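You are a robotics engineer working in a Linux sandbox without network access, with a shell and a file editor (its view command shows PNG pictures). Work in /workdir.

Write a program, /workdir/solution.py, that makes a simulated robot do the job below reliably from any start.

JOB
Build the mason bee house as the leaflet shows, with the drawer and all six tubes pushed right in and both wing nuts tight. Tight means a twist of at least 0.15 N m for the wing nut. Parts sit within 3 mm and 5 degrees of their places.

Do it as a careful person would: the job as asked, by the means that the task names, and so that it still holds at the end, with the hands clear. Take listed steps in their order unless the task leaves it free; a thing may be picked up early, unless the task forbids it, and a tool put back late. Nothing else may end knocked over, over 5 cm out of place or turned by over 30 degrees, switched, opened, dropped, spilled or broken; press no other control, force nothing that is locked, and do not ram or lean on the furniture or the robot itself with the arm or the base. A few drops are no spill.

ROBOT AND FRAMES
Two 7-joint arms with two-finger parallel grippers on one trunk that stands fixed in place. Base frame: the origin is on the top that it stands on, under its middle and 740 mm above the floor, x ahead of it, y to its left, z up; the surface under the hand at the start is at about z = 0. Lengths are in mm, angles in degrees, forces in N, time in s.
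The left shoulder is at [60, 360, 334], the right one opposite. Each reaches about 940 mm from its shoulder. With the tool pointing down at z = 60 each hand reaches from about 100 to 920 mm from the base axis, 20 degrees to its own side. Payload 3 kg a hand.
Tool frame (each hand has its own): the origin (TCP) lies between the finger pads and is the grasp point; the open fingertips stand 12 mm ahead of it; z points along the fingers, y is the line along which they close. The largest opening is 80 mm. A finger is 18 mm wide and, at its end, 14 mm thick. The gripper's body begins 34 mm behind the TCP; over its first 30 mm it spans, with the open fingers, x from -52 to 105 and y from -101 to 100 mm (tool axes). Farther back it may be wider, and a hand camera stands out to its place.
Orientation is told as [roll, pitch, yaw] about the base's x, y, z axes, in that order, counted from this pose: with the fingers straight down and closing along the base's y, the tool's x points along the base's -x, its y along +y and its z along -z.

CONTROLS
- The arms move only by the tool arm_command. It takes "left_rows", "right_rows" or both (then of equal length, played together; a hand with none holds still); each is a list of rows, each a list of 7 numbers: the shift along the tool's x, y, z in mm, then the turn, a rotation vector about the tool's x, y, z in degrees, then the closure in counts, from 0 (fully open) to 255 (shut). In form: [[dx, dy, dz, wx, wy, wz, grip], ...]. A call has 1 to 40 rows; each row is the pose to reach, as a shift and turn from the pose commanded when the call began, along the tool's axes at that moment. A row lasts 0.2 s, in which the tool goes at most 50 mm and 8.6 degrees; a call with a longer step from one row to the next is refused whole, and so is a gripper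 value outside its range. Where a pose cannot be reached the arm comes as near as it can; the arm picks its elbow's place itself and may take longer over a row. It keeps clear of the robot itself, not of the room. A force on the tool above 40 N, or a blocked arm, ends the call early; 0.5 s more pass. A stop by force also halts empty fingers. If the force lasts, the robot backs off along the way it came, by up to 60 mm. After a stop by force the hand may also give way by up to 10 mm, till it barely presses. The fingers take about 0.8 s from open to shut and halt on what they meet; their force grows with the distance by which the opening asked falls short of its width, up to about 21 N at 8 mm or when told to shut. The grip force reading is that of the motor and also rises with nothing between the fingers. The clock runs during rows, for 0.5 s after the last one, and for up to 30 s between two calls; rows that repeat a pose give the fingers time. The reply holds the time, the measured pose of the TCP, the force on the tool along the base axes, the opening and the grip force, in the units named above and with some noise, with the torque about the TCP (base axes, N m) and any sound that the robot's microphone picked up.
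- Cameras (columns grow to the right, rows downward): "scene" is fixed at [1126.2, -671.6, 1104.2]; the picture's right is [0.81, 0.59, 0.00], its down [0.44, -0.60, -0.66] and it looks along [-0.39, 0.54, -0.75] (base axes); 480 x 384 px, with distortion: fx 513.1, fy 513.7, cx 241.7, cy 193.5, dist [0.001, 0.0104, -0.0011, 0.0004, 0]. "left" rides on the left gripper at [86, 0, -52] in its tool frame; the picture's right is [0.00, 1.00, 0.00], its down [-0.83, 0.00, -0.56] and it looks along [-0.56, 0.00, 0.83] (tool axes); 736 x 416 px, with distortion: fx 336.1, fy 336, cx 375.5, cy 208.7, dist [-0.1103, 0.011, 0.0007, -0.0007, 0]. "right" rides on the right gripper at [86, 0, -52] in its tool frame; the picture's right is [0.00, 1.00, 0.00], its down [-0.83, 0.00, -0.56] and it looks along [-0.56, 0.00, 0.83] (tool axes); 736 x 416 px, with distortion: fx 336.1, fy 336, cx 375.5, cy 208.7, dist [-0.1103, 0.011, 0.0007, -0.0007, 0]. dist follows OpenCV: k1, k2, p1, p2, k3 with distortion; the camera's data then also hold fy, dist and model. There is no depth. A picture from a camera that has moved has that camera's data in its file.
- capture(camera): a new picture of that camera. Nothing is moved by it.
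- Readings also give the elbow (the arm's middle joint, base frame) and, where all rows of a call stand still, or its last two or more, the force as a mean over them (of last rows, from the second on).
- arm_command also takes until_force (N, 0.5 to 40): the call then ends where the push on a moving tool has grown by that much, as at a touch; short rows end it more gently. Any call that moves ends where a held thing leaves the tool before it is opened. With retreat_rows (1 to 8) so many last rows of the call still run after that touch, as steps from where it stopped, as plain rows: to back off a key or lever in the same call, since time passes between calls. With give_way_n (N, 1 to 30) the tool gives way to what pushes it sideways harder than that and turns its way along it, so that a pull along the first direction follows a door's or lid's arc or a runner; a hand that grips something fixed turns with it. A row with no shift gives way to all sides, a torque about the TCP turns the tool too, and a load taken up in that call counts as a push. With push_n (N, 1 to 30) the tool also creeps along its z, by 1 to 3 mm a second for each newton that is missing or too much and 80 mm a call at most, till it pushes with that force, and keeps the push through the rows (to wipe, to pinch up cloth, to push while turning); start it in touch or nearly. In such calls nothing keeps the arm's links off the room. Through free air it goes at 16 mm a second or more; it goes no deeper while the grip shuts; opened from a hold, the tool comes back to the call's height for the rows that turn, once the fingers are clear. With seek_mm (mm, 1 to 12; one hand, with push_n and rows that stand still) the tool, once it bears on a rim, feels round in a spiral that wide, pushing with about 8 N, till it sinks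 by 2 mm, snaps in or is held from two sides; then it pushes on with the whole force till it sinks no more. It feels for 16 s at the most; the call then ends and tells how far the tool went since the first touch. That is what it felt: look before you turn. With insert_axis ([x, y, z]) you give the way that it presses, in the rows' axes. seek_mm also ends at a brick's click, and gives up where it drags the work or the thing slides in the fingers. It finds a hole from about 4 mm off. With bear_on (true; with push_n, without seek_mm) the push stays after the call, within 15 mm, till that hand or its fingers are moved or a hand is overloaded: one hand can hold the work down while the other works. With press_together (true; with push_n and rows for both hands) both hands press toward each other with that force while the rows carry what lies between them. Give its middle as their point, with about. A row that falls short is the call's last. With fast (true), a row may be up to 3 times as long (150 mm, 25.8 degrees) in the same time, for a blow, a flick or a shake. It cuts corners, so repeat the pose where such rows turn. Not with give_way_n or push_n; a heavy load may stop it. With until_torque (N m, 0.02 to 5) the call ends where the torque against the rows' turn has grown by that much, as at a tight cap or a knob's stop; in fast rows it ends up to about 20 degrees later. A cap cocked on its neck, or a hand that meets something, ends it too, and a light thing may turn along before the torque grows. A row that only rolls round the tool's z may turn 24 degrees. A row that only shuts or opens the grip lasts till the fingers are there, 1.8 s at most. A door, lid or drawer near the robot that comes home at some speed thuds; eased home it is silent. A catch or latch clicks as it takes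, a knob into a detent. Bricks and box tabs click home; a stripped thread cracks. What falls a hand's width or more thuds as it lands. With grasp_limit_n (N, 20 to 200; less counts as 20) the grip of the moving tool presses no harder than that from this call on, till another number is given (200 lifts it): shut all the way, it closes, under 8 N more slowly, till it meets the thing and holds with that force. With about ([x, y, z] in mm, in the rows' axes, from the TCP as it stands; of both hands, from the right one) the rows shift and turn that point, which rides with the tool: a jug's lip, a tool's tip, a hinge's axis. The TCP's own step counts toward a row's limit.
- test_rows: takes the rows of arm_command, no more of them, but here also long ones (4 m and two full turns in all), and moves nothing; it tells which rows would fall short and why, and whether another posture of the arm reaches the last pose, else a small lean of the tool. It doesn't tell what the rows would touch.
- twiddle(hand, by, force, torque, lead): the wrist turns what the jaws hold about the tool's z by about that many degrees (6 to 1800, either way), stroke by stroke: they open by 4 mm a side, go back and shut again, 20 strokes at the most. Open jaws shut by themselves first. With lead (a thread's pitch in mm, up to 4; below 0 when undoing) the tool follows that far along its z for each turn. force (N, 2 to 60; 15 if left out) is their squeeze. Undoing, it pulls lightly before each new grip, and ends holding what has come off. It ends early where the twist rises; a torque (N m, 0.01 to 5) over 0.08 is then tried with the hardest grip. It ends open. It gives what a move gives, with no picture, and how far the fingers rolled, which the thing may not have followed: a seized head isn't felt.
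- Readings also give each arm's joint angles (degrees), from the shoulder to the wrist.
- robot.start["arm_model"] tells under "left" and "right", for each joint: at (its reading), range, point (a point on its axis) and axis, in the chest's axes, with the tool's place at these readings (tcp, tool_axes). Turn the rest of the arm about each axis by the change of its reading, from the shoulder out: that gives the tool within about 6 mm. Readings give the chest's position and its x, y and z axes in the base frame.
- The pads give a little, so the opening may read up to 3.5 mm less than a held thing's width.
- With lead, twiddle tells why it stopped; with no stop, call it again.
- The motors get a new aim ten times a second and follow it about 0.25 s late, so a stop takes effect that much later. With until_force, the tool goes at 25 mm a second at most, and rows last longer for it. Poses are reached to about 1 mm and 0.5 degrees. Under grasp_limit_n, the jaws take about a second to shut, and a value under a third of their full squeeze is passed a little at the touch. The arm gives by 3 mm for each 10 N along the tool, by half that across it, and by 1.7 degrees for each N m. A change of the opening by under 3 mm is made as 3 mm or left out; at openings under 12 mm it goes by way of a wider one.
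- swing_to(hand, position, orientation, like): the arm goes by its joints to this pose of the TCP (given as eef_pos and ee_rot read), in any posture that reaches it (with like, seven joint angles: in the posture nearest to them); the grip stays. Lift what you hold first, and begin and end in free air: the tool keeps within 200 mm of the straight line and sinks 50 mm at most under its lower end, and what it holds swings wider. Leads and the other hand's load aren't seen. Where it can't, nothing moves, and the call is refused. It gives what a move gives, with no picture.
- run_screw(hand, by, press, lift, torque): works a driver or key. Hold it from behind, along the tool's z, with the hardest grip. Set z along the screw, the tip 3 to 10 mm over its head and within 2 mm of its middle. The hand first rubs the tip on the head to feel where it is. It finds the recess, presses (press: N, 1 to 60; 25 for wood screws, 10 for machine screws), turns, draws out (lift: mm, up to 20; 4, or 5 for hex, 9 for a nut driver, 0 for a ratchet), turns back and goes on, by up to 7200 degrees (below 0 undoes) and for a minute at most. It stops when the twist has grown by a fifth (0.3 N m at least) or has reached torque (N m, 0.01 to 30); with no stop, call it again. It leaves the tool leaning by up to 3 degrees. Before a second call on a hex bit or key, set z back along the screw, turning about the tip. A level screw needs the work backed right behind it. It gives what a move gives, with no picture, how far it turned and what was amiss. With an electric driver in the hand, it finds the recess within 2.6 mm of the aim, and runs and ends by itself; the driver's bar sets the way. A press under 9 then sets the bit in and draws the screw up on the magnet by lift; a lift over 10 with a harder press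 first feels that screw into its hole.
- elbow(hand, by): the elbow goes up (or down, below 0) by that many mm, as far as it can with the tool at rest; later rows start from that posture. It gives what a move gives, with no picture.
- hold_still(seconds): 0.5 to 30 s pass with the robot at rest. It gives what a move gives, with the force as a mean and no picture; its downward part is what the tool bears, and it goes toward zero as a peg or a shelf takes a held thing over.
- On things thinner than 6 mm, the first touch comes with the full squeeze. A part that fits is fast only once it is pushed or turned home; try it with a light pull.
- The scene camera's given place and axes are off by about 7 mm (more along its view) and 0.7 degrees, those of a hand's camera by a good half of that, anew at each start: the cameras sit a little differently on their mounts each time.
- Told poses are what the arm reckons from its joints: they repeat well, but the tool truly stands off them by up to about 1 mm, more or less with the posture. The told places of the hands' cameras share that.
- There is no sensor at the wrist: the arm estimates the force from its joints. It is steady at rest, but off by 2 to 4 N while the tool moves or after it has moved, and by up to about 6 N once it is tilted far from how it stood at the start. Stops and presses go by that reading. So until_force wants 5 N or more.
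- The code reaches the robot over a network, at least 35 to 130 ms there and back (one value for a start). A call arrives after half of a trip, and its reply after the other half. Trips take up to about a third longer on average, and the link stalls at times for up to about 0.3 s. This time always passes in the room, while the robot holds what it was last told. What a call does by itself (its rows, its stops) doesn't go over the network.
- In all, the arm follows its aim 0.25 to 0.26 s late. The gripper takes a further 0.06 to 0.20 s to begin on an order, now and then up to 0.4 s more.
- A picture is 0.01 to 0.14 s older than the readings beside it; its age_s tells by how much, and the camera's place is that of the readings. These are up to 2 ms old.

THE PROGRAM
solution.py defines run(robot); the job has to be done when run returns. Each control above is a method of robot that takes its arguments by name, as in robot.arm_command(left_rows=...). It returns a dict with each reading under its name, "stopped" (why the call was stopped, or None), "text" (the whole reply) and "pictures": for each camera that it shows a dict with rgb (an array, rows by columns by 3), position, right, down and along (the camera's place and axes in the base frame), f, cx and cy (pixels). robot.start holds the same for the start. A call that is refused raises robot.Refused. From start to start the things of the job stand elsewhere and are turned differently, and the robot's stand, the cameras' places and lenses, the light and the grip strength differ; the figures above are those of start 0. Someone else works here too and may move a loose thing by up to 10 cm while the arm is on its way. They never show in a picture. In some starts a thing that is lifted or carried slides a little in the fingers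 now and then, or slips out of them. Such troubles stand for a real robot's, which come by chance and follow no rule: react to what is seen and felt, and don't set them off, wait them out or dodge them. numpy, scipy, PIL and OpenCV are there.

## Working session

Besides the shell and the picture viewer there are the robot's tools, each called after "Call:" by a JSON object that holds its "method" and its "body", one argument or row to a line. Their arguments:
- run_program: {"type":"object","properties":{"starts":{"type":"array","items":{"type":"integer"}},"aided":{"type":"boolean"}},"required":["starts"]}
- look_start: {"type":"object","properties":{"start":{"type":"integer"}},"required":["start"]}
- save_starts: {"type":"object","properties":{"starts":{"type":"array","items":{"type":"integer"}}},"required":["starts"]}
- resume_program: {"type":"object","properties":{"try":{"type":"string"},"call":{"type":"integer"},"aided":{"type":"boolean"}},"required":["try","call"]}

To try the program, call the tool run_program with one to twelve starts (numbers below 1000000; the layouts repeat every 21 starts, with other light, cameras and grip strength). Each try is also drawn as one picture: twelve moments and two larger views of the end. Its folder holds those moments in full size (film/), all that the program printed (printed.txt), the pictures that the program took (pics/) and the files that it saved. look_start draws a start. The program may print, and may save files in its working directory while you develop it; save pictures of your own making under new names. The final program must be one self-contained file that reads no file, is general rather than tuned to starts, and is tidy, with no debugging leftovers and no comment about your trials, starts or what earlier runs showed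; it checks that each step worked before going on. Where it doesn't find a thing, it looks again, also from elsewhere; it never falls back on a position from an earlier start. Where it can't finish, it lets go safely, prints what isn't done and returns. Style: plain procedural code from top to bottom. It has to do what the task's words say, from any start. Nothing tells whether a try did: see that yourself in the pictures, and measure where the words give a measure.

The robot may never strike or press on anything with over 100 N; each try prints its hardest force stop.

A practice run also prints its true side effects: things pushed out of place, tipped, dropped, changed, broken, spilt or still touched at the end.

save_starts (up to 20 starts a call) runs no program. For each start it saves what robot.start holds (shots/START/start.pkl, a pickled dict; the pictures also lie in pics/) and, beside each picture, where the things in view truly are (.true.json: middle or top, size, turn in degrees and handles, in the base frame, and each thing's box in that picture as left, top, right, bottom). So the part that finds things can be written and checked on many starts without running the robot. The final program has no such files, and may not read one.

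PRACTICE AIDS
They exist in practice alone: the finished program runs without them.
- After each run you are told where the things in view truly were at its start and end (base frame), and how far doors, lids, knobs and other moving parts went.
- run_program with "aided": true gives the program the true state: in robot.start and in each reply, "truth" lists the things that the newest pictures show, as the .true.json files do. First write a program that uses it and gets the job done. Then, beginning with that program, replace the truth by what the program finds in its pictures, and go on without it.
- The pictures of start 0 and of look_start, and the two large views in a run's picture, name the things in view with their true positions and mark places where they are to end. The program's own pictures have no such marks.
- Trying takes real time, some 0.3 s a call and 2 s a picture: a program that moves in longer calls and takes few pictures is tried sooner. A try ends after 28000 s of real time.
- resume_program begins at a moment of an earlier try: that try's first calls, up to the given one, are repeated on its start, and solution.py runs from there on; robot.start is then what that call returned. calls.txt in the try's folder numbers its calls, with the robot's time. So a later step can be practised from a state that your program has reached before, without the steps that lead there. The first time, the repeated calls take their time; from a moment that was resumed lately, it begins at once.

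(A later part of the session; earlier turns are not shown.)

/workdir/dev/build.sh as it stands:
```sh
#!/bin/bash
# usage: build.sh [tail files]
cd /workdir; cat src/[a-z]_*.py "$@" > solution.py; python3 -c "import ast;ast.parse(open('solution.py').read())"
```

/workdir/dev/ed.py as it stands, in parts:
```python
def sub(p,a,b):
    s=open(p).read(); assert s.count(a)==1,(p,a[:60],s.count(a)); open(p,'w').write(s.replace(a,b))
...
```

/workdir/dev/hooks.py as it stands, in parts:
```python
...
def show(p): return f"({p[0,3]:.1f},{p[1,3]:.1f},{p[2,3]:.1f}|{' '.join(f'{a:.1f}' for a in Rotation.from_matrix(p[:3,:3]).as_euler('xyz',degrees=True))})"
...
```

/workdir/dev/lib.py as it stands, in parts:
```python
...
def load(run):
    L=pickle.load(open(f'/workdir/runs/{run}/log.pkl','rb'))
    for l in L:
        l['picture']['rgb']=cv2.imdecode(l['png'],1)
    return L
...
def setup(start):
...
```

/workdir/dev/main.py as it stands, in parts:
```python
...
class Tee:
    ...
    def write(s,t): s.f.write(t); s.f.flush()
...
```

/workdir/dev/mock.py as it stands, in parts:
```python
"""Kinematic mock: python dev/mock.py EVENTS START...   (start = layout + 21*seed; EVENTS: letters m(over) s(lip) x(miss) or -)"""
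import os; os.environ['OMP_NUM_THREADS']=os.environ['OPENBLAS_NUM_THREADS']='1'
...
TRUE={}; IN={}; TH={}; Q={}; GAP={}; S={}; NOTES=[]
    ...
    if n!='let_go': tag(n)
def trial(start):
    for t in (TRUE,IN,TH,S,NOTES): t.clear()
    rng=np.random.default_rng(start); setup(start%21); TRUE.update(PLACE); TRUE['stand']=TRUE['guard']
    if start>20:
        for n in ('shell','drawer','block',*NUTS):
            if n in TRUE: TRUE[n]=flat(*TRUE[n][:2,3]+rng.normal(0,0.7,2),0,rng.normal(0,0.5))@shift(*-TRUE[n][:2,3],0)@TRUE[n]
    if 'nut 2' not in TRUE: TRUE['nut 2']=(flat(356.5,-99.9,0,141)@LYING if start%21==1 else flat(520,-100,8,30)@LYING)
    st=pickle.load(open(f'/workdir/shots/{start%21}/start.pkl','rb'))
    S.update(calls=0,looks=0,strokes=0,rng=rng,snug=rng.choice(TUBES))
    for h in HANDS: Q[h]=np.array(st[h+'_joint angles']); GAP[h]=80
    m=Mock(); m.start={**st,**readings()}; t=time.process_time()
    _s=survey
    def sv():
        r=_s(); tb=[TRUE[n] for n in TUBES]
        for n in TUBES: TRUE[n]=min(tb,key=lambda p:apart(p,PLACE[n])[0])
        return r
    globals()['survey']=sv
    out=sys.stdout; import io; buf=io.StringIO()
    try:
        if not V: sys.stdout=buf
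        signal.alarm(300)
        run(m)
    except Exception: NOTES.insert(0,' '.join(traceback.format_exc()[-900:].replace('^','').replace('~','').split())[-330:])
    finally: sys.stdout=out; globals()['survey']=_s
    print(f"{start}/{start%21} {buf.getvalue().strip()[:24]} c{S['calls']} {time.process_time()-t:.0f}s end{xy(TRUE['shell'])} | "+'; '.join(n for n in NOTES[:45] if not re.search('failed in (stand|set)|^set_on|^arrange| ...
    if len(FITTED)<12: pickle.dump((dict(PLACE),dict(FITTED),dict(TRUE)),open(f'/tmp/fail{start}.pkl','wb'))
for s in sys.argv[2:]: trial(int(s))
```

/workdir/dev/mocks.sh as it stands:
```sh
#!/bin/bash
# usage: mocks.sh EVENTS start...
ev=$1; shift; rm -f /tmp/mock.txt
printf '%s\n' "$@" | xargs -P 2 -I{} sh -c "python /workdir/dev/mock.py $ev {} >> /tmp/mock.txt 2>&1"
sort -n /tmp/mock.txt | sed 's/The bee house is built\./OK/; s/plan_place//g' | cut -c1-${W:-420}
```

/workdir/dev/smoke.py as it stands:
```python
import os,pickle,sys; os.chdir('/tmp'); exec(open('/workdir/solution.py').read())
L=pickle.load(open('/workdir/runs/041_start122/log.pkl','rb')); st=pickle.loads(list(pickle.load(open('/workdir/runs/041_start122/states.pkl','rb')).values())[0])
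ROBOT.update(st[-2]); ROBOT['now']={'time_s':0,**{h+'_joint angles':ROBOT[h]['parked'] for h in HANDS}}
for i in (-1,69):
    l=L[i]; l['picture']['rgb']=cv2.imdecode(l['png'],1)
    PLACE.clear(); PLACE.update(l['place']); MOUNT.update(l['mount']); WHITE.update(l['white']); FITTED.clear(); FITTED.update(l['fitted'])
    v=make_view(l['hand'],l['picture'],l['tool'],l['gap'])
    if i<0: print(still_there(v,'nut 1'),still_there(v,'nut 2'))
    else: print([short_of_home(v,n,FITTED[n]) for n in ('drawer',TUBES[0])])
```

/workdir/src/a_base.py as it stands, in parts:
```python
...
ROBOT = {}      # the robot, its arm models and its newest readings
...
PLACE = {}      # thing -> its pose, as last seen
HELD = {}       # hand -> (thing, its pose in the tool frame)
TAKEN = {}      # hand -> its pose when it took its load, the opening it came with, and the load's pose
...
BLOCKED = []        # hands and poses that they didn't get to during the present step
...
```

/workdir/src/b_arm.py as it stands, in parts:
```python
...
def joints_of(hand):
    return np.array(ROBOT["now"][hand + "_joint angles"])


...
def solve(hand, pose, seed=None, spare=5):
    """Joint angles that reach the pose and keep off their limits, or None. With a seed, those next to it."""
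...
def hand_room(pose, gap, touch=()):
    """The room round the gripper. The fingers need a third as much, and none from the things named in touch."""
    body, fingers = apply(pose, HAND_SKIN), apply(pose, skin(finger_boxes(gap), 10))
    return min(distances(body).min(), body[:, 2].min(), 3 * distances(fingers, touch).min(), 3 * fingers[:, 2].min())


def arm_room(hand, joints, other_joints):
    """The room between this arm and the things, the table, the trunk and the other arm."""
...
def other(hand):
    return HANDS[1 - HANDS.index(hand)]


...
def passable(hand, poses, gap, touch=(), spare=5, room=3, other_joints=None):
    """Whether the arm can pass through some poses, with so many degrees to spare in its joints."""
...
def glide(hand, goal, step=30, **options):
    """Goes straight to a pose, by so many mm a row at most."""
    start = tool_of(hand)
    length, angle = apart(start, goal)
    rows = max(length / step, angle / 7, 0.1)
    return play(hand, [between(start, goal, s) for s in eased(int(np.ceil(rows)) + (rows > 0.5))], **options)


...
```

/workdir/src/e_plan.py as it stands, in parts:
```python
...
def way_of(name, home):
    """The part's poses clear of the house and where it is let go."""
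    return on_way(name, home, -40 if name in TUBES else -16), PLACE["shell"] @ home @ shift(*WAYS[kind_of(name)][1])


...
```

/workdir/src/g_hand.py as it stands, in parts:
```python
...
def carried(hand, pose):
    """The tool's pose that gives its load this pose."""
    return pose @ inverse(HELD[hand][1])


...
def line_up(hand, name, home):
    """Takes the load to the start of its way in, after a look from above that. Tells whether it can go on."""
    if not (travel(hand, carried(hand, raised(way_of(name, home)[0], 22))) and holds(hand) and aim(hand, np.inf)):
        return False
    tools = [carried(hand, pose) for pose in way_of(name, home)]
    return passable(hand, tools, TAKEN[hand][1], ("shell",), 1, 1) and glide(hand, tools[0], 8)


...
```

```bash
cd /workdir && dev/build.sh dev/hooks.py dev/main.py && python dev/smoke.py; cat dev/lib.py; cat dev/rep.sh; python - <<'E'
import pickle
L=pickle.load(open('/workdir/dev/layouts.pkl','rb'))
print(sorted(L)); k=sorted(L)[-1]; print(list(L[k][0].keys()), type(L[k][1]), L[k][1].keys())
print({s:[n for n in ('nut 1','nut 2') if n not in L[s][0]] for s in L if len([n for n in ('nut 1','nut 2') if n not in L[s][0]])})
E
```

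```text
  v0-0 nut 1 r7 (435.5,-106.7,8.0|0.0 0.0 89.2) 0.50 0.89
  v0 nut 1 (-2.1,-4.7,0.0|0.0 0.0 -1.1) 0.89
  v0-0 nut 2 r7 NONE [502. -78.   8.]
  v0 nut 2 LOST(0.0,0.0,0.0|0.0 0.0 0.0) 0.08
True False
short_of_home(drawer) = 0.1 c0
short_of_home(tube 1) = -0.7 c0
[np.float64(0.07897818562042147), np.float64(-0.7499999999999716)]
import sys,pickle,glob,json,time
sys.path.insert(0,'/workdir/dev')
from sheet import sheet
for f in sorted(glob.glob('/workdir/src/[a-z]_*.py')): exec(compile(open(f).read(),f,'exec'))
def load(run):
    L=pickle.load(open(f'/workdir/runs/{run}/log.pkl','rb'))
    for l in L:
        l['picture']['rgb']=cv2.imdecode(l['png'],1)
    return L
def views_of(L):
    out=[]
    for l in L:
        v=make_view(l['hand'],l['picture'],l['tool'],l['gap']); v['rgb']=l['picture']['rgb']; out.append(v)
    return out
for h in HANDS: MOUNT[h]=np.eye(4)
def show(p): return f"({p[0,3]:.1f},{p[1,3]:.1f},{p[2,3]:.1f}|{' '.join(f'{a:.1f}' for a in Rotation.from_matrix(p[:3,:3]).as_euler('xyz',degrees=True))})"
exec(open('/workdir/dev/truth.py').read())
def truth(start):
    th=[]
    for f in glob.glob(f'/workdir/shots/{start%21}/pics/*.true.json'): th+=json.load(open(f))['things']
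    return true_places(th)
def draw(v,poses,scale=1,crop=None,col=(255,0,255)):
    im=cv2.resize(v['rgb'],None,fx=scale,fy=scale,interpolation=cv2.INTER_CUBIC) if scale!=1 else v['rgb'].copy()
    for n,p in poses.items():
        pts,_=shown_edges(v,n,p)
        for x,y in (project(v,pts)+0.5)*scale-0.5:
            cv2.circle(im,(int(round(x)),int(round(y))),0 if scale<2 else 1,col,-1)
    if crop is not None:
        x,y,w,h=[int(c*scale) for c in crop]; x=max(0,min(x,im.shape[1]-w)); y=max(0,min(y,im.shape[0]-h)); im=im[y:y+h,x:x+w]
    return im
def setup(start):
    st=pickle.load(open(f'/workdir/shots/{start}/start.pkl','rb'))
    ROBOT['now']=dict(st); PLACE.clear(); FITTED.clear(); HELD.clear()
    for h,s in zip(HANDS,(1,-1)):
        ROBOT[h]=read_arm(st,h); ROBOT[h]['parked']=ROBOT['now'][h+'_joint angles']=solve(h,PARKED[h])
    PLACE.update(truth(start))
    PLACE.setdefault('leaflet',flat(280,0,0,90)@RECLINED)
    if 'tube board' not in PLACE:
        c=np.mean([middle_of(n) for n in TUBES],0); PLACE['tube board']=flat(*c[:2],0,yaw_of(PLACE['tube 1']))@shift(0,88,0)
    PLACE['rack']=PLACE['tube board']
def ctx(l):
    PLACE.clear(); PLACE.update(l['place']); HELD.clear(); HELD.update(l['held']); MOUNT.update(l['mount']); WHITE.update(l['white']); FITTED.clear(); FITTED.update(l['fitted'])
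def overlay(L,i,names=None,**k):
    l=L[i]; ctx(l); v=views_of([l])[0]; P={n:p for n,p in PLACE.items() if n not in BOARDS+('leaflet','rack') and (names is None or n in names)}
    if l['hand'] in HELD: n,g=HELD[l['hand']]; P[n]=l['tool']@g
    return draw(v,P,**k)
def state(run,i):
    """log + arms of a run, with the state at view i"""
    L=load(run); st=pickle.loads(list(pickle.load(open(f'/workdir/runs/{run}/states.pkl','rb')).values())[0])
    setup(0); ROBOT.update(st[-2]); ctx(L[i]); h=L[i]['hand']
    for k in HANDS: ROBOT['now'][k+'_joint angles']=ROBOT[k]['parked']
    ROBOT['now'][h+'_joint angles']=solve(h,L[i]['tool'],spare=0); ROBOT['now'][h+'_finger_gap']=L[i]['gap']
    return L
#!/bin/bash
# usage: rep.sh run  -> one-line-per-event summary
for d in /workdir/runs/$1_start*; do echo "== $(basename $d) $(tail -n 1 $d/printed.txt)"; grep -n "Traceback\|Error\|plan_place.*None\|STOP\|False\|DROP\|LOST\|NONE\|put_back" $d/full.txt | grep -v "roll \|put_back(left) -> False c[0-9]*$\|put_back(right) -> False c[0-9]*$" | cut -c1-${2:-110} | head -n ${3:-14}; grep -h "leant\|thud\|crack" $d/moves.txt | sed 's/\[.*g[0-9.]* //' | cut -c1-140 | head -n 4; done
[108, 109, 110, 111, 112, 113, 114, 115, 116, 117, 118, 119, 120, 121, 122, 123, 135, 136, 137, 138, 139, 140, 141, 143, 144, 145, 146, 147, 148, 149, 150, 151, 152, 154, 155, 156, 159, 161, 163, 165, 166, 167]
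['shell', 'roof', 'block', 'drawer', 'leaflet', 'guard', 'tube 1', 'tube 2', 'tube 3', 'tube 4', 'tube 5', 'tube 6', 'tube board', 'roof board', 'rack', 'stand', 'nut 1', 'nut 2'] <class 'dict'> dict_keys(['left', 'right'])
{}
```

```bash
cd /workdir && cat src/c_eye.py src/d_find.py
```

```text
# ---------------------------------------------------------------- pictures and edge fitting

CAMERA = shift(86, 0, -52)
CAMERA[:3, :3] = np.array([[0, 1, 0], [-0.8265, 0, -0.5629], [-0.5629, 0, 0.8265]]).T


def look(hand):
    """A picture of the hand's camera, with all that is needed to measure in it."""
    order("hold_still", seconds=0.5)
    picture = ROBOT["robot"].capture(camera=hand)["pictures"][hand]
    return make_view(hand, picture, tool_of(hand), gap_of(hand))


def make_view(hand, picture, tool, gap):
    light = cv2.GaussianBlur(np.sqrt(picture["rgb"].astype(np.float32) + 10), (0, 0), 0.8)
    tint = 2 * np.log(light[..., [0, 2]] / light[..., [1]])
    return {"hand": hand, "tool": tool, "gap": gap, "light": light, "tint": tint, "fields": {},
            "focus": np.array([picture["f"], picture["fy"]]), "centre": np.array([picture["cx"], picture["cy"]]),
            "dist": np.array(picture["dist"])}


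def hues_of(view):
    """The view without its light and shade, so that only changes of colour make edges."""
    return {**view, "light": np.exp(np.insert(view["tint"], 1, 0, axis=2) / 2), "fields": {}}


def edge_field(view, blur):
    """The direction of the picture's edges, as twice their angle, with even faint ones at full strength."""
    if blur not in view["fields"]:
        a, b = (cv2.Sobel(np.log(view["light"]), cv2.CV_32F, *axis) / 2 for axis in ((1, 0), (0, 1)))
        size = np.sqrt((a * a + b * b).sum(2)) + 1e-6
        doubled = np.dstack([(b * b - a * a).sum(2), -2 * (a * b).sum(2)])
        view["fields"][blur] = cv2.GaussianBlur(doubled * (np.minimum(size / 0.1, 1) / size ** 2)[..., None], (0, 0), blur)
    return view["fields"][blur]


def camera_of(view):
    return view["tool"] @ CAMERA @ MOUNT[view["hand"]]


def project(view, points):
    """The pixels at which points show. Those behind the camera or far aside fall outside the picture."""
    local = apply(inverse(camera_of(view)), points)
    x, y = np.moveaxis(local[..., :2] / np.maximum(local[..., 2:], 1e-3), -1, 0)
    k1, k2, p1, p2, k3 = view["dist"]
    r = np.minimum(x * x + y * y, 3)
    scale = 1 + r * (k1 + r * (k2 + r * k3))
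    bent = [x * scale + 2 * p1 * x * y + p2 * (r + 2 * x * x), y * scale + p1 * (r + 2 * y * y) + 2 * p2 * x * y]
    return np.clip(np.stack(bent, -1) * view["focus"] + view["centre"], -1e4, 1e4)


def sample(image, pixels):
    pixels = pixels.astype(np.float32)
    return cv2.remap(image, pixels[..., 0], pixels[..., 1], cv2.INTER_LINEAR, borderMode=cv2.BORDER_REPLICATE)


def in_picture(view, pixels, margin=4):
    return ((pixels > margin) & (pixels < np.array(view["light"].shape[1::-1]) - 1 - margin)).all(-1)


def hidden(points, eye, boxes, grow):
    """Which points the boxes hide from the eye."""
    way = eye - points
    way[np.abs(way) < 1e-9] = 1e-9
    a = (boxes[:, :, 0] - grow - points[:, None]) / way[:, None]
    b = (boxes[:, :, 1] + grow - points[:, None]) / way[:, None]
    enter, leave = np.minimum(a, b).max(2), np.maximum(a, b).min(2)
    return ((enter < leave) & (leave > 0) & (enter < 1)).any(1)


def own_edges(model, eye):
    """The edge points and directions that a shape shows to an eye, in the shape's frame."""
    points, ways = [model["points"]], [model["ways"]]
    for middle, axis, radius, half, bores in model["rods"]:
        along, sight = np.eye(3)[axis], eye - middle
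        out = sight - along * sight[axis]
        near = min(radius / np.linalg.norm(out), 1)
        out /= np.linalg.norm(out)
        for side in (-1, 1):
            rim = middle + radius * (near * out + side * np.sqrt(1 - near ** 2) * np.cross(along, out))
            flank = line_edges([rim - along * (half - 1), rim + along * (half - 1)], min(3, half / 3))
            ring, ring_ways = ring_edges(middle + side * half * along, axis, radius, 28)
            shown = ((ring - middle) @ out > near * radius) | (side * sight[axis] > half)
            points += [flank[0], ring[shown]]
            ways += [flank[1], ring_ways[shown]]
            for bore in bores if side * sight[axis] > half else ():
                ring, ring_ways = ring_edges(middle + side * half * along, axis, bore)
                points.append(ring)
                ways.append(ring_ways)
    for outline, outline_ways, half in model["plates"]:
        rim = ((np.cross((0, 1, 0), outline_ways) * (eye - outline)).sum(1) > 0) & (abs(eye[1]) < np.linalg.norm(eye) / 4)
        for side in (-1, 1):
            shown = rim | (side * eye[1] > half)
            points.append(outline[shown] + (0, side * half, 0))
            ways.append(outline_ways[shown])
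    points, ways = np.vstack(points), np.vstack(ways)
    shown = ~hidden(points, eye, model["core"], -0.15)
    return points[shown], ways[shown]


def shown_edges(view, name, pose):
    """The edge points and directions of a thing at a pose that neither the fingers nor other things hide.

    The shell comes with the parts that are built in.
    """
    eye = camera_of(view)[:3, 3]
    group = {name: pose, **{part: pose @ local for part, local in FITTED.items() if name == "shell"}}
    edges = []
    for owner, (part, at) in enumerate(group.items()):
        points, ways = own_edges(shape_of(part), apply(inverse(at), eye))
        edges.append(np.c_[apply(at, points), ways @ at[:3, :3].T, np.full(len(points), owner)])
    edges = np.vstack(edges)
    edges = edges[in_picture(view, project(view, edges[:, :3]))]
    covers = [(view["tool"], finger_boxes(view["gap"]), 0.8, -1)] if name != "pads" else []
    covers += [(at, shape_of(n)["solid"], -0.4, owner) for owner, (n, at) in enumerate(group.items()) if len(group) > 1]
    covers += [(at, shape_of(n)["solid"], -0.4, -1) for n, at in PLACE.items() if n not in group and n not in BOARDS]
    covers += [(view["tool"] @ grasp, shape_of(n)["solid"], 0.5, -1) for hand, (n, grasp) in HELD.items()
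               if n != name and hand == view["hand"]]
    for at, boxes, grow, owner in covers:
        back = inverse(at)
        edges = edges[(edges[:, 6] == owner) | ~hidden(apply(back, edges[:, :3]), apply(back, eye), boxes, grow)]
    return edges[:, :3], edges[:, 3:6]


def match_edges(view, name, pose, reach):
    """For each shown edge point: how far off the picture's edge lies, how strong it is, and that offset's slope."""
    points, ways = shown_edges(view, name, pose)
    pixels = project(view, points)
    along = project(view, points + ways) - pixels
    length = np.linalg.norm(along, axis=1)
    keep = length > 0.25
    if keep.sum() < 4:
        return np.zeros((0, 3)), np.zeros(0), np.zeros(0), np.zeros((0, 3))
    points, pixels, along = points[keep], pixels[keep], along[keep] / length[keep, None]
    across = np.c_[-along[:, 1], along[:, 0]]
    steps = np.arange(-reach - 1.5, reach + 1.6, 0.5)
    cuts = pixels[:, None] + steps[:, None] * across[:, None]
    profile = sum(sample(view["light"], cuts + a * along[:, None]) for a in (-1.5, 0, 1.5))
    contrast = 2 * np.linalg.norm(profile[:, 2:] - profile[:, :-2], axis=2) / profile.mean((1, 2))[:, None]
    steps = steps[1:-1]
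    peak = (contrast[:, 1:-1] >= contrast[:, 2:]) & (contrast[:, 1:-1] > contrast[:, :-2])
    merit = peak * np.sqrt(contrast[:, 1:-1]) * np.exp(-0.7 * (steps[1:-1] / reach) ** 2)
    best, row = merit.argmax(1) + 1, np.arange(len(points))
    a, b, c = contrast[row, best - 1], contrast[row, best], contrast[row, best + 1]
    offset = steps[best] + 0.5 * np.clip(0.5 * (a - c) / np.minimum(a - 2 * b + c, -1e-9), -1, 1)
    slope = np.stack([((project(view, points + 0.1 * e) - pixels) * across).sum(1) / 0.1 for e in np.eye(3)], 1)
    return points, offset, np.where(merit.max(1) > 0, b, 0), slope


def leverage(points, slope, pose):
    """How shifts and turns of a frame, along its own axes, move edge points across the picture."""
    return np.hstack([slope @ pose[:3, :3], np.radians(np.cross(points - pose[:3, 3], slope)) @ pose[:3, :3]])


def adjust(views, poses, freedom, reaches, cameras=(), pads=False):
    """Moves things, and the named hands' cameras on their mounts, till their edges meet those in the pictures.

    freedom tells how far each of a thing's three shifts and three turns may be expected to be off.
    With pads, the borders of the fully open fingers' pads count too, which sets the cameras right at close range.
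    """
    names, poses = list(poses), dict(poses)
    stiffness = 1 / np.r_[np.tile(freedom, len(names)), np.tile([4, 4, 7, 0.4, 0.4, 0.4], len(cameras))] ** 2
    total = np.zeros(len(stiffness))
    for reach in reaches:
        slopes, offsets, weights = [], [], []
        for view in views:
            for i, (name, pose) in enumerate([*poses.items()] + [("pads", view["tool"])] * pads):
                points, offset, contrast, slope = match_edges(view, name, pose, reach)
                rows = np.zeros((len(points), len(total)))
                if name in poses:
                    rows[:, 6 * i:6 * i + 6] = leverage(points, slope, pose @ shift(*shape_of(name)["middle"]))
                if view["hand"] in cameras:
                    k = 6 * (len(names) + cameras.index(view["hand"]))
                    rows[:, k:k + 6] = -leverage(points, slope, camera_of(view))
                slopes.append(rows)
                offsets.append(offset)
                weights.append(np.clip((contrast - 0.02) / 0.13, 0, 1))
        slopes, offsets, weights = np.vstack(slopes), np.concatenate(offsets), np.concatenate(weights)
        step = np.zeros(len(total))
        for scale in np.geomspace(reach / 2, max(0.5, reach / 6), 5):
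            trust = weights / (1 + ((offsets - slopes @ step) / scale) ** 2)
            step = np.linalg.solve(slopes.T @ (slopes * trust[:, None]) + np.diag(stiffness),
                                   slopes.T @ (trust * offsets) - stiffness * total)
        total += step
        moves = [shift(*s[:3]) @ turn(*s[3:]) for s in step.reshape(-1, 6)]
        for name, move in zip(names, moves):
            middle = shift(*shape_of(name)["middle"])
            poses[name] = poses[name] @ middle @ move @ inverse(middle)
        for hand, move in zip(cameras, moves[len(names):]):
            MOUNT[hand] = MOUNT[hand] @ move
    return poses


def agreement(views, name, pose):
    """The share of a thing's shown edge points that lie on an edge of the pictures; 0 if hardly any show."""
    met = [(np.abs(offset) < 1.1) * np.clip(contrast / 0.08, 0, 1) * (contrast > 0.03)
           for _, offset, contrast, _ in (match_edges(view, name, pose, 3) for view in views)]
    met = np.concatenate(met)
    return met.mean() if len(met) > 25 else 0.0


STANDING = (10, 10, 0.3, 0.1, 0.1, 10)
LOOSE = (10, 10, 5, 5, 5, 10)
FREEDOM = {"shell": STANDING, "tube board": STANDING, "roof board": STANDING, "leaflet": (10, 10, 10, 1, 5, 5)}


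def fit(views, name, pose, freedom=STANDING, reaches=(8, 5, 3, 2, 2)):
    pose = adjust(views, {name: pose}, freedom, reaches)[name]
    return pose, agreement(views, name, pose)


def alignment(view, points, ways, offsets, blur):
    """How well some edges run along those of the picture, for each of some shifts."""
    if len(points) < 25:
        return np.zeros(len(offsets))
    angles = 2 * np.arctan2(*(project(view, points + ways) - project(view, points)).T[::-1])
    pixels = project(view, points + offsets[:, None])
    met = (sample(edge_field(view, blur), pixels) * np.c_[np.cos(angles), np.sin(angles)]).sum(2)
    return (met * in_picture(view, pixels, 1)).mean(1)


def sweep(view, name, pose, count=4):
    """The poses, up to 24 mm and 8 degrees from a given one, at which a standing thing best suits a picture."""
    points, ways = shown_edges(view, name, pose)
    if len(points) < 25:
        return []
    chosen = np.linspace(0, len(points) - 1, min(len(points), 160)).astype(int)
    middle, steps, yaws = points.mean(0), np.arange(-24, 24.1, 1.5), np.arange(-8, 8.1, 1)
    offsets = np.array([(x, y, 0) for x in steps for y in steps])
    turns = [flat(*middle, yaw) @ shift(*-middle) for yaw in yaws]
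    scores = np.array([alignment(view, apply(turned, points[chosen]), ways[chosen] @ turned[:3, :3].T, offsets, 2)
                       for turned in turns])
    poses = []
    for _ in range(count):
        i, j = np.unravel_index(scores.argmax(), scores.shape)
        poses.append(shift(*offsets[j]) @ turns[i] @ pose)
        scores[max(i - 2, 0):i + 3, np.linalg.norm(offsets - offsets[j], axis=1) < 4] = -1
    return poses


def view_pose(turned, target, distance):
    """The tool's pose, turned like the one given, that has the target a little above the middle of its picture."""
    pose = turned.copy()
    pose[:3, 3] = target - turned[:3, :3] @ apply(CAMERA, (0, -0.12 * distance, distance))
    return pose


# ---------------------------------------------------------------- finding things
# A thing is sought by its level edges and its colours, in plans that the pictures give of these levels.

CELL = 2.5
ORANGE, PALE, BROWN = (0.38, -0.44), (0.22, -0.3), (0.27, -0.3)      # log(red / green), log(blue / green)
GREEN, YELLOW, BLUE = (-0.39, -0.3), (0.23, -1.15), (-0.25, 0.16)


def patch(xs, ys, z):
    return np.array([(x, y, z) for x in xs for y in ys], float)


# kind -> height of its origin at rest, the turn after which it looks the same, levels of its edges, its colours
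LOOKS = {
    "shell": (0, 360, (135,), [(ORANGE, patch((-70, 70), range(-70, 80, 20), 135)),
                               (ORANGE, patch(range(-50, 51, 20), (76,), 135))]),
    "roof": (8, 180, (10, 25.5), [(GREEN, patch((-80, -40, 40, 80), (-85, -40, 40, 85), 10))]),
    "block": (7, 180, (66, 83.2), [(PALE, patch((-52, -25, 25, 52), (-42, -15, 15, 42), 66))]),
    "drawer": (7, 360, (23.8, 25.6), [(YELLOW, patch(range(-50, 51, 10), (-26.5,), 25.6)),
                                      (PALE, patch(range(-50, 51, 20), (46,), 23.8))]),
    "guard": (8, 180, (87,), [(GREEN, patch(range(-60, 61, 8), (0,), 87))]),
    "tube": (22.5, 180, (0,), [(BROWN, patch((-2, 2), range(-55, 56, 10), 0))]),
    "tube board": (0, 180, (7.5,), [(BLUE, patch((-95, -30, 30, 95), (-145, -70, 0, 70, 145), 7.5))]),
    "roof board": (0, 180, (7.5,), [(BLUE, patch((-110, -40, 40, 110), (-150, -70, 0, 70, 150), 7.5))]),
    "leaflet": (0, 360, (0, 87.4, 167.8), [(GREEN, patch((80, 100, 120), (13, 23, 33), 44))]),
}
RECLINED = turn(-28, 0, 0)


def table_tint(views):
    """The tint of the brighter, nearly white part of what the views show of the work area."""
    spots = patch(range(250, 600, 8), range(-450, 450, 8), 0)
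    tints = []
    for view in views:
        pixels = project(view, spots)
        pixels = pixels[None, in_picture(view, pixels)]
        tint, light = sample(view["tint"], pixels)[0], sample(view["light"], pixels)[0, :, 1]
        plain = np.abs(tint).max(1) < 0.27
        tints.append(tint[plain & (light > np.median(light[plain]))])
    return np.median(np.vstack(tints), 0)


def free_pixels(view, names=(), grow=2):
    """Where the picture shows neither the fingers, nor what they hold, nor the named things."""
    mask = np.full(view["light"].shape[:2], 255, np.uint8)
    covers = [(view["tool"], finger_boxes(view["gap"]))] + [(PLACE[n], shape_of(n)["solid"]) for n in names]
    if view["hand"] in HELD:
        name, grasp = HELD[view["hand"]]
        covers.append((view["tool"] @ grasp, shape_of(name)["solid"]))
    for pose, boxes in covers:
        for box in boxes:
            points = apply(pose, skin([box + [-grow, grow]], 40))
            points = points[apply(inverse(camera_of(view)), points)[:, 2] > 10]
            if len(points):
                cv2.fillConvexPoly(mask, cv2.convexHull(project(view, points).astype(np.int32)), 0)
    return (cv2.erode(mask, np.ones((5, 5)), borderValue=0) > 0).astype(np.float32)


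def plan_grid(centre, reach):
    steps = [np.arange(-int(r / CELL), int(r / CELL) + 1) * CELL + c for c, r in zip(centre, reach)]
    return np.stack(np.meshgrid(*steps, [0.0], indexing="ij"), -1)[:, :, 0]


def plan_of(views, masks, grid, height, measure):
    """The mean over the views of what a measure gives on a level, seen from above."""
    total, count = 0, 0.3
    for view, mask in zip(views, masks):
        pixels = project(view, grid + (0, 0, height))
        shown = sample(mask, pixels)[..., None]
        total, count = total + shown * measure(view, pixels), count + shown
    return (total / count).astype(np.float32)


def edge_measure(view, pixels):
    """The edges' strength and direction, the latter as twice their angle."""
    plan = np.log(sample(view["light"], pixels))
    a, b = (cv2.Sobel(plan, cv2.CV_32F, *axis) / 2 for axis in ((0, 1), (1, 0)))
    size = np.sqrt((a * a + b * b).sum(2)) + 1e-6
    doubled = np.dstack([(b * b - a * a).sum(2), -2 * (a * b).sum(2)])
    return doubled * (np.minimum(size / 0.2, 1) / size ** 2)[..., None]


def likeness(tint, colour):
    return np.exp(-0.5 * ((tint - colour) ** 2).sum(-1) / (0.05 + 0.16 * np.linalg.norm(colour)) ** 2)


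def candidates(views, name, centre, reach, count, rest=None):
    """The likeliest poses of a thing that stands within reach of a centre, best first."""
    kind = kind_of(name)
    usual, period, levels, colours = LOOKS[kind]
    rest = usual if rest is None else rest
    stance = RECLINED if kind == "leaflet" else np.eye(4)
    points, ways = own_edges(SHAPES[kind], apply(inverse(stance), (0, 0, 1e4)))
    points, ways = apply(stance, points), ways @ stance[:3, :3].T
    level = np.abs(points[:, 2:] - levels)
    chosen = ((level.min(1) < 0.3) & (np.abs(ways[:, 2]) < 0.1)).nonzero()[0]
    chosen = chosen[np.linspace(0, len(chosen) - 1, 70).astype(int)]
    points, level = points[chosen], level[chosen].argmin(1)
    angles = np.degrees(np.arctan2(ways[chosen, 1], ways[chosen, 0]))
    rim = int(np.linalg.norm(points[:, :2], axis=1).max() / CELL) + 3
    grid = plan_grid(centre, np.add(reach, rim * CELL))
    house = ("shell", *FITTED) if name in ("shell", *FITTED) else ()
    covers = [n for n in PLACE if n != name and n not in BOARDS + TUBES + NUTS + house]
    masks = [free_pixels(view, covers, -2) for view in views]
    edges = []
    for height in levels:
        field = cv2.GaussianBlur(plan_of(views, masks, grid, rest + height, edge_measure), (0, 0), 0.8)
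        edges.append([field @ np.float32([np.cos(a), np.sin(a)]) for a in np.radians(np.arange(0, 360, 20))])
    paints = [plan_of(views, masks, grid, rest + spots[0, 2],
                      lambda v, pixels: likeness(sample(v["tint"], pixels) - WHITE[v["hand"]], colour)[..., None])[..., 0]
              for colour, spots in colours]
    rows, columns = np.array(grid.shape[:2]) - 2 * rim
    best, best_yaw = np.full((rows, columns), -9, np.float32), np.zeros((rows, columns))
    painted = np.vstack([spots for _, spots in colours])
    for yaw in range(0, period, 3):
        layers = [[edges[k][int(round((a + yaw) / 10)) % 18] for k, a in zip(level, angles)],
                  [paint for paint, (_, spots) in zip(paints, colours) for _ in spots]]
        score = 0
        for weight, plans, spots in zip((1, 0.5), layers, (points, painted)):
            votes = np.zeros((rows, columns), np.float32)
            for plan, (i, j) in zip(plans, np.round(apply(turn(0, 0, yaw), spots)[:, :2] / CELL).astype(int) + rim):
                votes += plan[i:i + rows, j:j + columns]
            score = score + weight * votes / len(spots)
        best_yaw[score > best] = yaw
        best = np.maximum(best, score)
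    found = []
    for _ in range(count):
        i, j = np.unravel_index(best.argmax(), best.shape)
        found.append((flat(*grid[i + rim, j + rim, :2], rest, best_yaw[i, j]) @ stance, best[i, j]))
        best[max(i - 5, 0):i + 6, max(j - 5, 0):j + 6] = -9
    return found


def clutter(view, mask):
    """Where the picture has sharp edges of all directions close together, apart from those of the boards."""
    mask = mask.copy()
    for name in BOARDS:
        rims = apply(PLACE[name], box_edges(shape_of(name)["boxes"], 2)[0])
        for x, y in project(view, rims).astype(int):
            cv2.circle(mask, (x, y), 2, 0, -1)
    a, b = (cv2.Sobel(np.log(view["light"]), cv2.CV_32F, *axis) / 2 for axis in ((1, 0), (0, 1)))
    size = np.sqrt((a * a + b * b).sum(2)) + 1e-6
    weight = mask * np.clip((size - 0.06) / 0.2, 0, 1) / size ** 2
    width = view["focus"][0] * 7 / camera_of(view)[2, 3]
    xx, xy, yy = (cv2.GaussianBlur(part.sum(2) * weight, (0, 0), width) for part in (a * a, a * b, b * b))
    return (xx + yy - np.hypot(xx - yy, 2 * xy)) * width / 6


def in_area(points, margin):
    """Which points lie, along the table, within a margin of the boards. What stands beyond them is not known."""
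    frame = inverse(PLACE["tube board"])
    ends = np.vstack([apply(frame @ PLACE[name], shape_of(name)["points"]) for name in BOARDS])[:, 0]
    along = apply(frame, points)[..., 0]
    return (along > ends.min() - margin) & (along < ends.max() + margin)


def nut_spots(views, centre, reach, count, margin):
    """Places where something small lies on a board or within a margin of one, the most striking first."""
    grid = plan_grid(centre, reach)
    masks = [free_pixels(view, [n for n in PLACE if n not in BOARDS], 3) for view in views]
    for view, mask in zip(views, masks):
        view["clutter"] = clutter(view, mask)
    score = plan_of(views, masks, grid, 10, lambda v, pixels: np.sqrt(sample(v["clutter"], pixels).clip(0))[..., None])
    score = cv2.GaussianBlur(score, (0, 0), 1)
    near = [(np.abs(apply(inverse(PLACE[name]), grid)[..., :2]) < shape_of(name)["high"][:2] + margin).all(2)
            for name in BOARDS]
    score[~((near[0] | near[1]) & in_area(grid, 90))] = 0
    for hand in HANDS:
        score[np.linalg.norm(grid[..., :2] - ROBOT[hand]["points"][0, :2], axis=2) < 150] = 0
    spots = []
    for _ in range(count):
        i, j = np.unravel_index(score.argmax(), score.shape)
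        spots.append(grid[i, j] + (0, 0, ground_at(grid[i, j])))
        score[np.linalg.norm(grid - grid[i, j], axis=2) < 24] = 0
    return spots


def hole_darkness(views, pose):
    """How much darker the block's holes are than the wood between them, if it has this pose."""
    darkness = []
    for view in views:
        sight = apply(inverse(pose), camera_of(view)[:3, 3]) - (0, -50, 33)
        spots = [project(view, apply(pose, np.add(HOLES, (aside, 0, 0)))) for aside in (0, 15)]
        shown = sample(free_pixels(view, [n for n in PLACE if n != "block" and n not in BOARDS], -3), spots[0][None])[0] > 0.5
        if -sight[1] > 0.12 * np.linalg.norm(sight) and shown.sum() > 2:
            hole, wood = (sample(view["light"], pixels[None, shown]).mean() for pixels in spots)
            darkness.append(np.log(wood / hole))
    return np.median(darkness) if darkness else None


def ground_at(spot):
    """The height of the table or the board at a spot."""
    on = [(np.abs(apply(inverse(PLACE[name]), spot)[..., :2]) < shape_of(name)["high"][:2]).all(-1) for name in BOARDS]
    return 8.0 * (on[0] | on[1])


def resting(views, name, pose):
    """Fits a thing's pose. If it lies level at a height where things rest, it is taken to be exactly there."""
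    if name in TUBES:
        racked = "rack" not in PLACE or (np.abs(apply(inverse(PLACE["rack"]), pose[:3, 3])[:2] + (0, 88)) < (92, 30)).all()
        return fit(views, name, flat(*pose[:2, 3], 22.5 if racked else ground_at(pose[:3, 3]) + 6.5, yaw_of(pose)))
    pose, score = fit(views, name, pose, FREEDOM.get(name, LOOSE))
    for height in (0, 8):
        if lean_of(pose) < 1.5 and abs(pose[2, 3] - height) < 3.5:
            return fit(views, name, flat(*pose[:2, 3], height, yaw_of(pose)), reaches=(3, 2))
    return pose, score


def find(views, name, centre, reach):
    """Looks for a thing in the views and notes its pose. Tells whether it was found."""
    fits = []
    rest = PLACE[name][2, 3] if name in FITTED else None
    starts = candidates(views, name, centre, reach, 12 if name in TUBES else 3, rest) if views else []
    if views and name in TUBES and SLOTS:
        starts += candidates(views, name, centre, reach, 8, rest=11)
    for pose, _ in starts:
        pose, score = resting(views, name, pose)
        twins = [apply(inverse(PLACE[n]), pose[:3, 3]) for n in TUBES if name in TUBES and n != name and n in PLACE]
        if all((np.abs(twin) > (10, 100, 20)).any() for twin in twins) and (not SLOTS or in_area(pose[:3, 3], 110)):
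            fits.append((score, pose))
    score, pose = max(fits, key=lambda entry: entry[0], default=(0, None))
    if score < 0.55:
        return False
    if name == "block":
        front, back = hole_darkness(views, pose), hole_darkness(views, pose @ turn(0, 0, 180))
        if front is None and back is None:
            return False
        if (0.1 if front is None else front) < (0.1 if back is None else back):
            pose = resting(views, name, pose @ turn(0, 0, 180))[0]
    put(name, pose)
    return True


def laid(height, roll, pitch):
    return shift(0, 0, height) @ turn(0, roll, 0) @ turn(pitch, 0, 0) @ shift(0, 0, -8.5)


LYING, UPSET = laid(6.9, 0, 90), laid(8.5, 0, 180)
# How a nut can rest: upright, upside down, on its hub, rolled onto a wing or tipped onto both.
# With each go the turn after which it looks the same and its freedom.
STANCES = ([(stance, 180, (2, 2, 1, 0.3, 0.3, 8)) for stance in (np.eye(4), UPSET)]
           + [(laid(6.9, roll, 90), 360, (2, 0.7, 2, 1, 8, 2)) for roll in (0, -18, 18)]
           + [(laid(6.1, 0, 123), 360, (2, 1, 2, 2, 6, 4))])


def nut_scores(views, name, pose, offsets):
    """How well a nut's outline meets the pictures' edges, for each of some shifts of a pose."""
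    total = np.zeros(len(offsets))
    for view in views:
        points, ways = shown_edges(view, name, pose)
        if len(points):
            pixels = project(view, points)
            angles = 2 * np.arctan2(*(project(view, points + ways) - pixels).T[::-1])
            moved = project(view, points.mean(0) + offsets) - project(view, points.mean(0))
            blur = 0.7 if apart(camera_of(view), pose)[0] > 160 else 1.1
            met = sample(edge_field(view, blur), pixels + moved[:, None]) * np.c_[np.cos(angles), np.sin(angles)]
            total += met.sum((1, 2)) / max(len(points), 115)
    return total / len(views)


def stance_of(pose):
    return np.eye(4) if lean_of(pose) < 45 else LYING if lean_of(pose) < 160 else UPSET


def nut_noted(pose):
    """The pose that is noted for a nut: one that doesn't stand is taken to lie level on its hub."""
    stance = stance_of(pose)
    x, y, z = apply(pose, (0, 0, 8.5)) - apply(stance, (0, 0, 8.5))
    yaw = np.degrees(np.arctan2(pose[0, 2], -pose[1, 2])) if stance is LYING else yaw_of(pose)
    return flat(x, y, z if z > 20 else 8 * (z > 4), yaw) @ stance


def expected(name, pose):
    """How much a nut's pose is favoured for being turned as the nut was last noted."""
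    turns = [apart(PLACE[name], nut_noted(pose) @ turn(0, 0, half))[1] for half in (0, 180) if name in PLACE]
    return 1.5 if min(turns, default=180) < 12 else 0.8 if stance_of(pose) is UPSET else 1


def nut_at(views, name, spot, reach, rises=(0,)):
    """Tells whether a nut shows near a spot, or some heights above it, and notes its pose.

    A faint match counts only where the nut was seen before.
    """
    steps = np.linspace(-reach, reach, min(2 * reach + 1, 101))
    offsets = np.vstack([patch(steps, steps, z) for z in rises])
    twins = [middle_of(twin) for twin in NUTS if twin != name and twin in PLACE]
    for twin in twins:
        offsets = offsets[np.linalg.norm(spot + offsets - twin, axis=1) > 16]
    if spot[2] < 20 and len(views) > 1:
        grounds = [ground_at(spot + offsets + (x, y, 0)) for x in (-9, 9) for y in (-9, 9)]
        offsets = np.vstack([offsets[(np.min(grounds, 0) <= z) & (np.max(grounds, 0) >= z)] + (0, 0, z - spot[2])
                             for z in (0, 8)])
    fits = []
    for stance, period, freedom in STANCES:
        starts = []
        for yaw in range(0, period, 10):
            scores = nut_scores(views, name, flat(*spot, yaw) @ stance, offsets)
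            starts.append((scores.max(), flat(*spot + offsets[scores.argmax()], yaw) @ stance))
        for _, start in sorted(starts, key=lambda entry: -entry[0] * expected(name, entry[1]))[:3]:
            pose = adjust(views, {name: start}, freedom, (3, 2, 2))[name]
            if all(np.linalg.norm(apply(pose, (0, 0, 8.5)) - twin) > 13 for twin in twins):
                score = nut_scores(views, name, pose, np.zeros((1, 3)))[0] * agreement(views, name, pose)
                fits.append((score, nut_noted(pose)))
    score, pose = max(fits, key=lambda entry: entry[0] * expected(name, entry[1]), default=(0, np.eye(4)))
    if name in PLACE and stance_of(pose) is not LYING and pose[:3, 0] @ PLACE[name][:3, 0] < 0:
        pose = pose @ turn(0, 0, 180)
    if score > 0.19:
        put(name, pose)
    return score > 0.1 and name in PLACE and apart(pose, PLACE[name])[0] < 3.5
```

```bash
cd /workdir && python - <<'E'
p='dev/mock.py'; s=open(p).read()
s=s.replace("""    rng=np.random.default_rng(start); setup(start%21); TRUE.update(PLACE); TRUE['stand']=TRUE['guard']
    if start>20:""","""    rng=np.random.default_rng(start); setup(start%21); real=LAY.get(start%1000)
    if real: PLACE.clear(); PLACE.update(real[0])
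    TRUE.update(PLACE); TRUE['stand']=TRUE['guard']
    if start>20 and not real:""")
s=s.replace("def trial(start):","LAY=pickle.load(open('/workdir/dev/layouts.pkl','rb'))\ndef trial(start):")
s=s.replace("setup(start%21); real","setup(start%1000%21); real").replace("shots/{start%21}/start.pkl","shots/{start%1000%21}/start.pkl").replace('{start}/{start%21} ','{start}/{start%1000%21} ')
s=s.replace("""    _s=survey
    def sv():
        r=_s();""","""    _s=survey
    def sv():
        if real: ROBOT.update(real[1])
        r=_s();""")
open(p,'w').write(s)
E
cat > /tmp/job1.sh <<'E'
W=600 dev/mocks.sh - 155 163 159 161 165 146 148 149
E
time bash /tmp/job1.sh
```

```text
146/20 OK c730 60s end(532,-39,2) | (nut 1)None9s; (nut 1)(426,-188,26); (nut 1)(426,-205,56); (shell)(532,-56,-0); (nut 1)(426,-205,25); (nut 2)(510,-257,134); !arm left release
148/1 OK c711 82s end(570,61,-17) | (nut 1)None; (nut 1)(493,-107,81); (shell)(565,42,-15); (nut 1)(493,-107,21); (nut 2)(408,-124,139); travel(right) failed in steady
149/2 OK c697 44s end(480,-89,15) | (shell)(485,-107,15); (nut 1)(463,-256,33); (nut 2)None; (nut 2)(412,-307,149); (nut 2)(412,-324,118)
155/8 OK c666 50s end(479,-29,58) | (shell)(497,-40,60)8s; (nut 2)(476,-190,-45)
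159/12 OK c741 114s end(497,60,2) | (nut 2)None; (nut 2)(646,-22,178)45s; (nut 2)None; (nut 2)(646,-22,-152); (nut 2)None; (nut 2)(646,-22,-152); (shell)(480,59,105); (shell)(497,42,-0); (nut 1)(442,-107,-63); (nut 2)(646,-22,118); travel(right) failed in steady
161/14 OK c721 62s end(503,65,2) | (shell)(486,60,105); (shell)(503,43,-0); (nut 1)(432,-107,-79); (nut 2)(517,-107,-42); travel(right) failed in steady
163/16 OK c737 74s end(466,-6,62) | (nut 2)None; (nut 2)(509,-190,57); (nut 2)(509,-190,27); (shell)None22s; (block)(467,-318,-0); (shell)(507,-11,72); (shell)(492,-14,59); (roof)None; (shell)(466,-6,62); short left release
165/18 Not done: tube 1, tube 2 c522 37s end(481,-137,-30) | (block)(181,-204,-45); (shell)(482,-137,-30); line_up(right,tube 1) failed; build_in(tube 1) failed
real	4m31.489s
user	8m44.971s
sys	0m0.297s
```

```bash
cd /workdir && V=1 python dev/mock.py - 165 2>&1 | sed -n 1,70p | cut -c1-200; sed -n 1,40p runs/045_start165/full.txt | cut -c1-150
```

```text
      2 travel(right)
      3 travel(left)
      6 travel(left)
      9 travel(left)
      12 travel(left)
      14 travel(right)
      17 travel(right)
      20 travel(right)
      23 travel(right)
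      23 overviews()
      25 travel(right)
      30 travel(right)
      32 views_round()
      36 travel(right)
      39 travel(right)
      41 views_round()
      41 arrange(drawer)
      41 arrange(shell)
      41 arrange(drawer)
      43 travel(right)
      44 travel(left)
      50 take(left,drawer)
      56 travel(left)
      59 line_up(left,drawer)
      69 enter(left,drawer)
      73 build_in(drawer)
      73 arrange(shell)
      77 travel(left)
      81 release(right)
      81 push_in(left,drawer)
      81 seat(left,drawer)
    81 plan_place(block)(181,-204,-45)
      84 travel(left)
      85 travel(right)
      91 take(right,block)
      98 move(block,right)
      98 arrange(block)
    98 plan_place(shell)(482,-137,-30)
      102 travel(right)
      108 take(right,shell)
      115 move(shell,right)
      115 arrange(shell)
      115 arrange(block)
      117 travel(right)
      119 travel(left)
      125 take(left,block)
      131 travel(left)
      134 line_up(left,block)
      144 enter(left,block)
      146 build_in(block)
      147 travel(left)
      148 travel(right)
      150 front_view(left)
      150 check_house(left)
      150 seat(left,block)
      150 arrange(tube 1)
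      152 travel(right)
      158 take(right,tube 1)
      166 travel(right)
    168 line_up(right,tube 1) failed
      172 travel(right)
      173 travel(left)
      175 front_view(left)
      175 check_house(left)
      178 travel(left)
      182 travel(right)
    184 line_up(right,tube 1) failed
      189 travel(right)
      193 put_back(right)
      195 travel(right)
  v6-7 nut 1 r14 (321.4,-160.9,14.9|90.0 0.0 172.0) 0.53 0.75
  v8-9 nut 2 r14 (237.7,-69.7,14.9|90.0 0.0 -107.9) 0.57 0.80
MARK survey call=42 t=93.6
  v10 drawer (-0.1,-1.0,-0.4|-0.1 0.0 -0.0) 0.80
  v11 held drawer (0.2,-0.9,1.3|-0.2 1.0 0.4) 0.77
  v12 held drawer (-0.1,0.1,-0.3|0.0 -0.2 0.0) 0.78
  v12 shell (0.1,0.7,-0.2|-0.0 -0.1 -0.2) 0.77
  v13 held drawer (0.5,-0.5,0.4|-0.3 -0.1 0.4) 0.81
  v13 shell (-0.6,-0.6,-0.0|-0.0 0.0 0.4) 0.70
  v14 held drawer (-0.8,0.4,-0.7|0.4 0.1 -0.4) 0.87
  v14 shell (0.1,-0.4,0.3|-0.0 -0.0 0.1) 0.65
enter(left,drawer) -> True c82
  v15 drawer (0.4,1.2,-0.2|0.2 -0.2 -0.3) 0.84
  v16 shell (0.7,1.9,-0.4|0.0 0.0 -0.3) 0.60
push_in(left,drawer) = 0.8 c94
MARK drawer call=94 t=166.4
plan_place block (136.0,-201.2,7.7|-0.1 -0.0 -25.2) -> (180.8,-204.1,8.0|0.0 0.0 -45.1) right lift 10 1s
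  v17 block (0.4,0.3,0.2|-0.0 -0.0 -0.1) 0.83
  v18 block (-0.1,-0.5,0.1|-0.0 -0.0 0.0) 0.78
move(block,right) -> True c115
plan_place shell (415.4,-20.5,-0.1|-0.0 0.0 42.6) -> (481.5,-136.7,0.0|0.0 0.0 -30.1) right lift 10 3s
  v19 shell (-0.5,0.7,0.4|0.0 -0.0 -0.0) 0.81
  v20 shell (-0.0,0.5,0.5|0.0 -0.0 0.2) 0.79
move(shell,right) -> True c136
  v21 block (0.1,-0.4,-0.6|-0.1 -0.0 0.0) 0.90
  v22 held block (-0.2,-0.1,0.4|0.3 0.1 0.1) 0.92
  v23 held block (-0.0,0.0,-0.0|0.1 -0.0 -0.1) 0.95
  v23 shell (0.7,-0.6,-0.7|-0.0 0.0 0.0) 0.87
  v24 held block (-0.0,0.0,-0.0|0.0 0.0 -0.0) 0.94
  v24 shell (-0.4,-0.2,-0.1|-0.0 -0.0 0.0) 0.88
  v25 held block (0.0,-0.1,0.1|-0.1 -0.0 -0.0) 0.89
  v25 shell (0.4,-0.2,0.4|0.0 -0.0 -0.1) 0.89
enter(left,block) -> True c177
  v26 shell (-0.3,1.2,-0.0|-0.0 0.0 0.1) 0.83
short_of_home(block) = 1.7 c183
MARK block call=183 t=293.9
  v27 tube 1 (0.2,-1.1,-0.1|-0.1 -0.0 -0.1) 0.84
  v28 held tube 1 (0.1,1.7,-0.0|0.0 -0.0 -0.3) 0.98
  v29 held tube 1 (-0.1,-0.1,-0.0|-0.0 0.0 0.1) 0.97
  v29 shell (-0.1,0.2,-0.5|0.0 -0.0 0.1) 0.72
```

```bash
cd /workdir && cat > /tmp/dbg.py <<'E'
src=open('/workdir/dev/mock.py').read().replace("for s in sys.argv[2:]: trial(int(s))","")
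import sys; sys.argv=['x','-']
exec(src)
_lu=line_up
def line_up(hand,name,home):
    r=_lu(hand,name,home)
    if not r and hand in HELD:
        tools = [carried(hand, pose) for pose in way_of(name, home)]
        j=None
        print('LU',name,BLOCKED,file=sys.stderr)
        for t in tools:
            j=solve(hand,t,j,1); print(show(t),hand_room(t,TAKEN[hand][1],('shell',)),j if j is None else (np.round(j),arm_room(hand,j,ROBOT[other(hand)]['parked'])),file=sys.stderr)
        print('now',np.round(joints_of(hand)),show(PLACE['shell']),file=sys.stderr)
        print(ROBOT[hand]['range'].T,file=sys.stderr)
        raise SystemExit
    return r
trial(165)
E
python /tmp/dbg.py 2>&1 | tail -20
```

```text
LU tube 1 []
(357.5,-283.8,68.9|-180.0 -33.0 59.9) 46.9908749316468 (array([  98.,  -58., -101.,  173.,   53.,  -31.,   53.]), np.float64(42.0))
(406.7,-199.0,68.7|-180.0 -33.0 59.9) 11.854980277453905 None
now [ 57.  -5. -45. 168. 109.  22.  26.] (481.9,-136.6,0.0|0.0 0.0 -30.1)
[[-164.  -99. -164.    6. -164.  -33. -209.]
 [ 164.   99.  164.  174.  164.  179.  119.]]
```

```bash
cd /workdir && cat dev/ed.py && python - <<'E'
exec(open('/workdir/dev/ed.py').read())
sub(G,'''    return passable(hand, tools, TAKEN[hand][1], ("shell",), 1, 1) and glide(hand, tools[0], 8)
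''','''    if not passable(hand, tools, TAKEN[hand][1], ("shell",), 1, 1):
        BLOCKED.append((hand, tools[1]))
        return False
    return glide(hand, tools[0], 8)
''')
E
W=600 dev/mocks.sh - 165 144 145 147 150 151
```

```text
def sub(p,a,b):
    s=open(p).read(); assert s.count(a)==1,(p,a[:60],s.count(a)); open(p,'w').write(s.replace(a,b))
def cut(p,a,b,new=''):
    s=open(p).read(); i=s.index(a); j=s.index(b,i) if b else len(s); open(p,'w').write(s[:i]+new+s[j:]); return s[i:j]
A,B,C,D,P,F,G,H,Z=['/workdir/src/'+n+'.py' for n in 'a_base b_arm c_eye d_find e_plan f_look g_hand h_nuts z_run'.split()]
144/18 OK c725 77s end(480,-107,-30) | (block)(181,-205,-45); (shell)(469,-126,-30); (tube 6)(358,-256,45); (nut 1)(289,-181,158); travel(left) failed in steady
145/19 OK c673 39s end(508,-38,-17) | (shell)(485,-41,75); (shell)(502,-58,-15); (nut 1)(448,-241,87)
147/0 OK c709 49s end(536,13,-2) | (nut 2)(515,-174,127); (shell)(536,9,-105); (shell)(536,-8,-0); (nut 2)(515,-191,127); travel(left) failed in front_view
150/3 OK c695 68s end(493,64,13) | (shell)(498,43,15)15s; (nut 1)(512,-107,50); (nut 2)(410,-124,-174)
151/4 OK c639 37s end(535,64,-0) | (shell)(535,42,-0); (nut 1)(446,-124,-154)
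165/18 OK c762 60s end(498,-109,-20) | (block)(181,-204,-45); (shell)(482,-137,-30); line_up(right,tube 1) failed; (tube 1)None; (shell)(491,-129,-18); (nut 1)(313,-155,-143); travel(left) failed in steady
```

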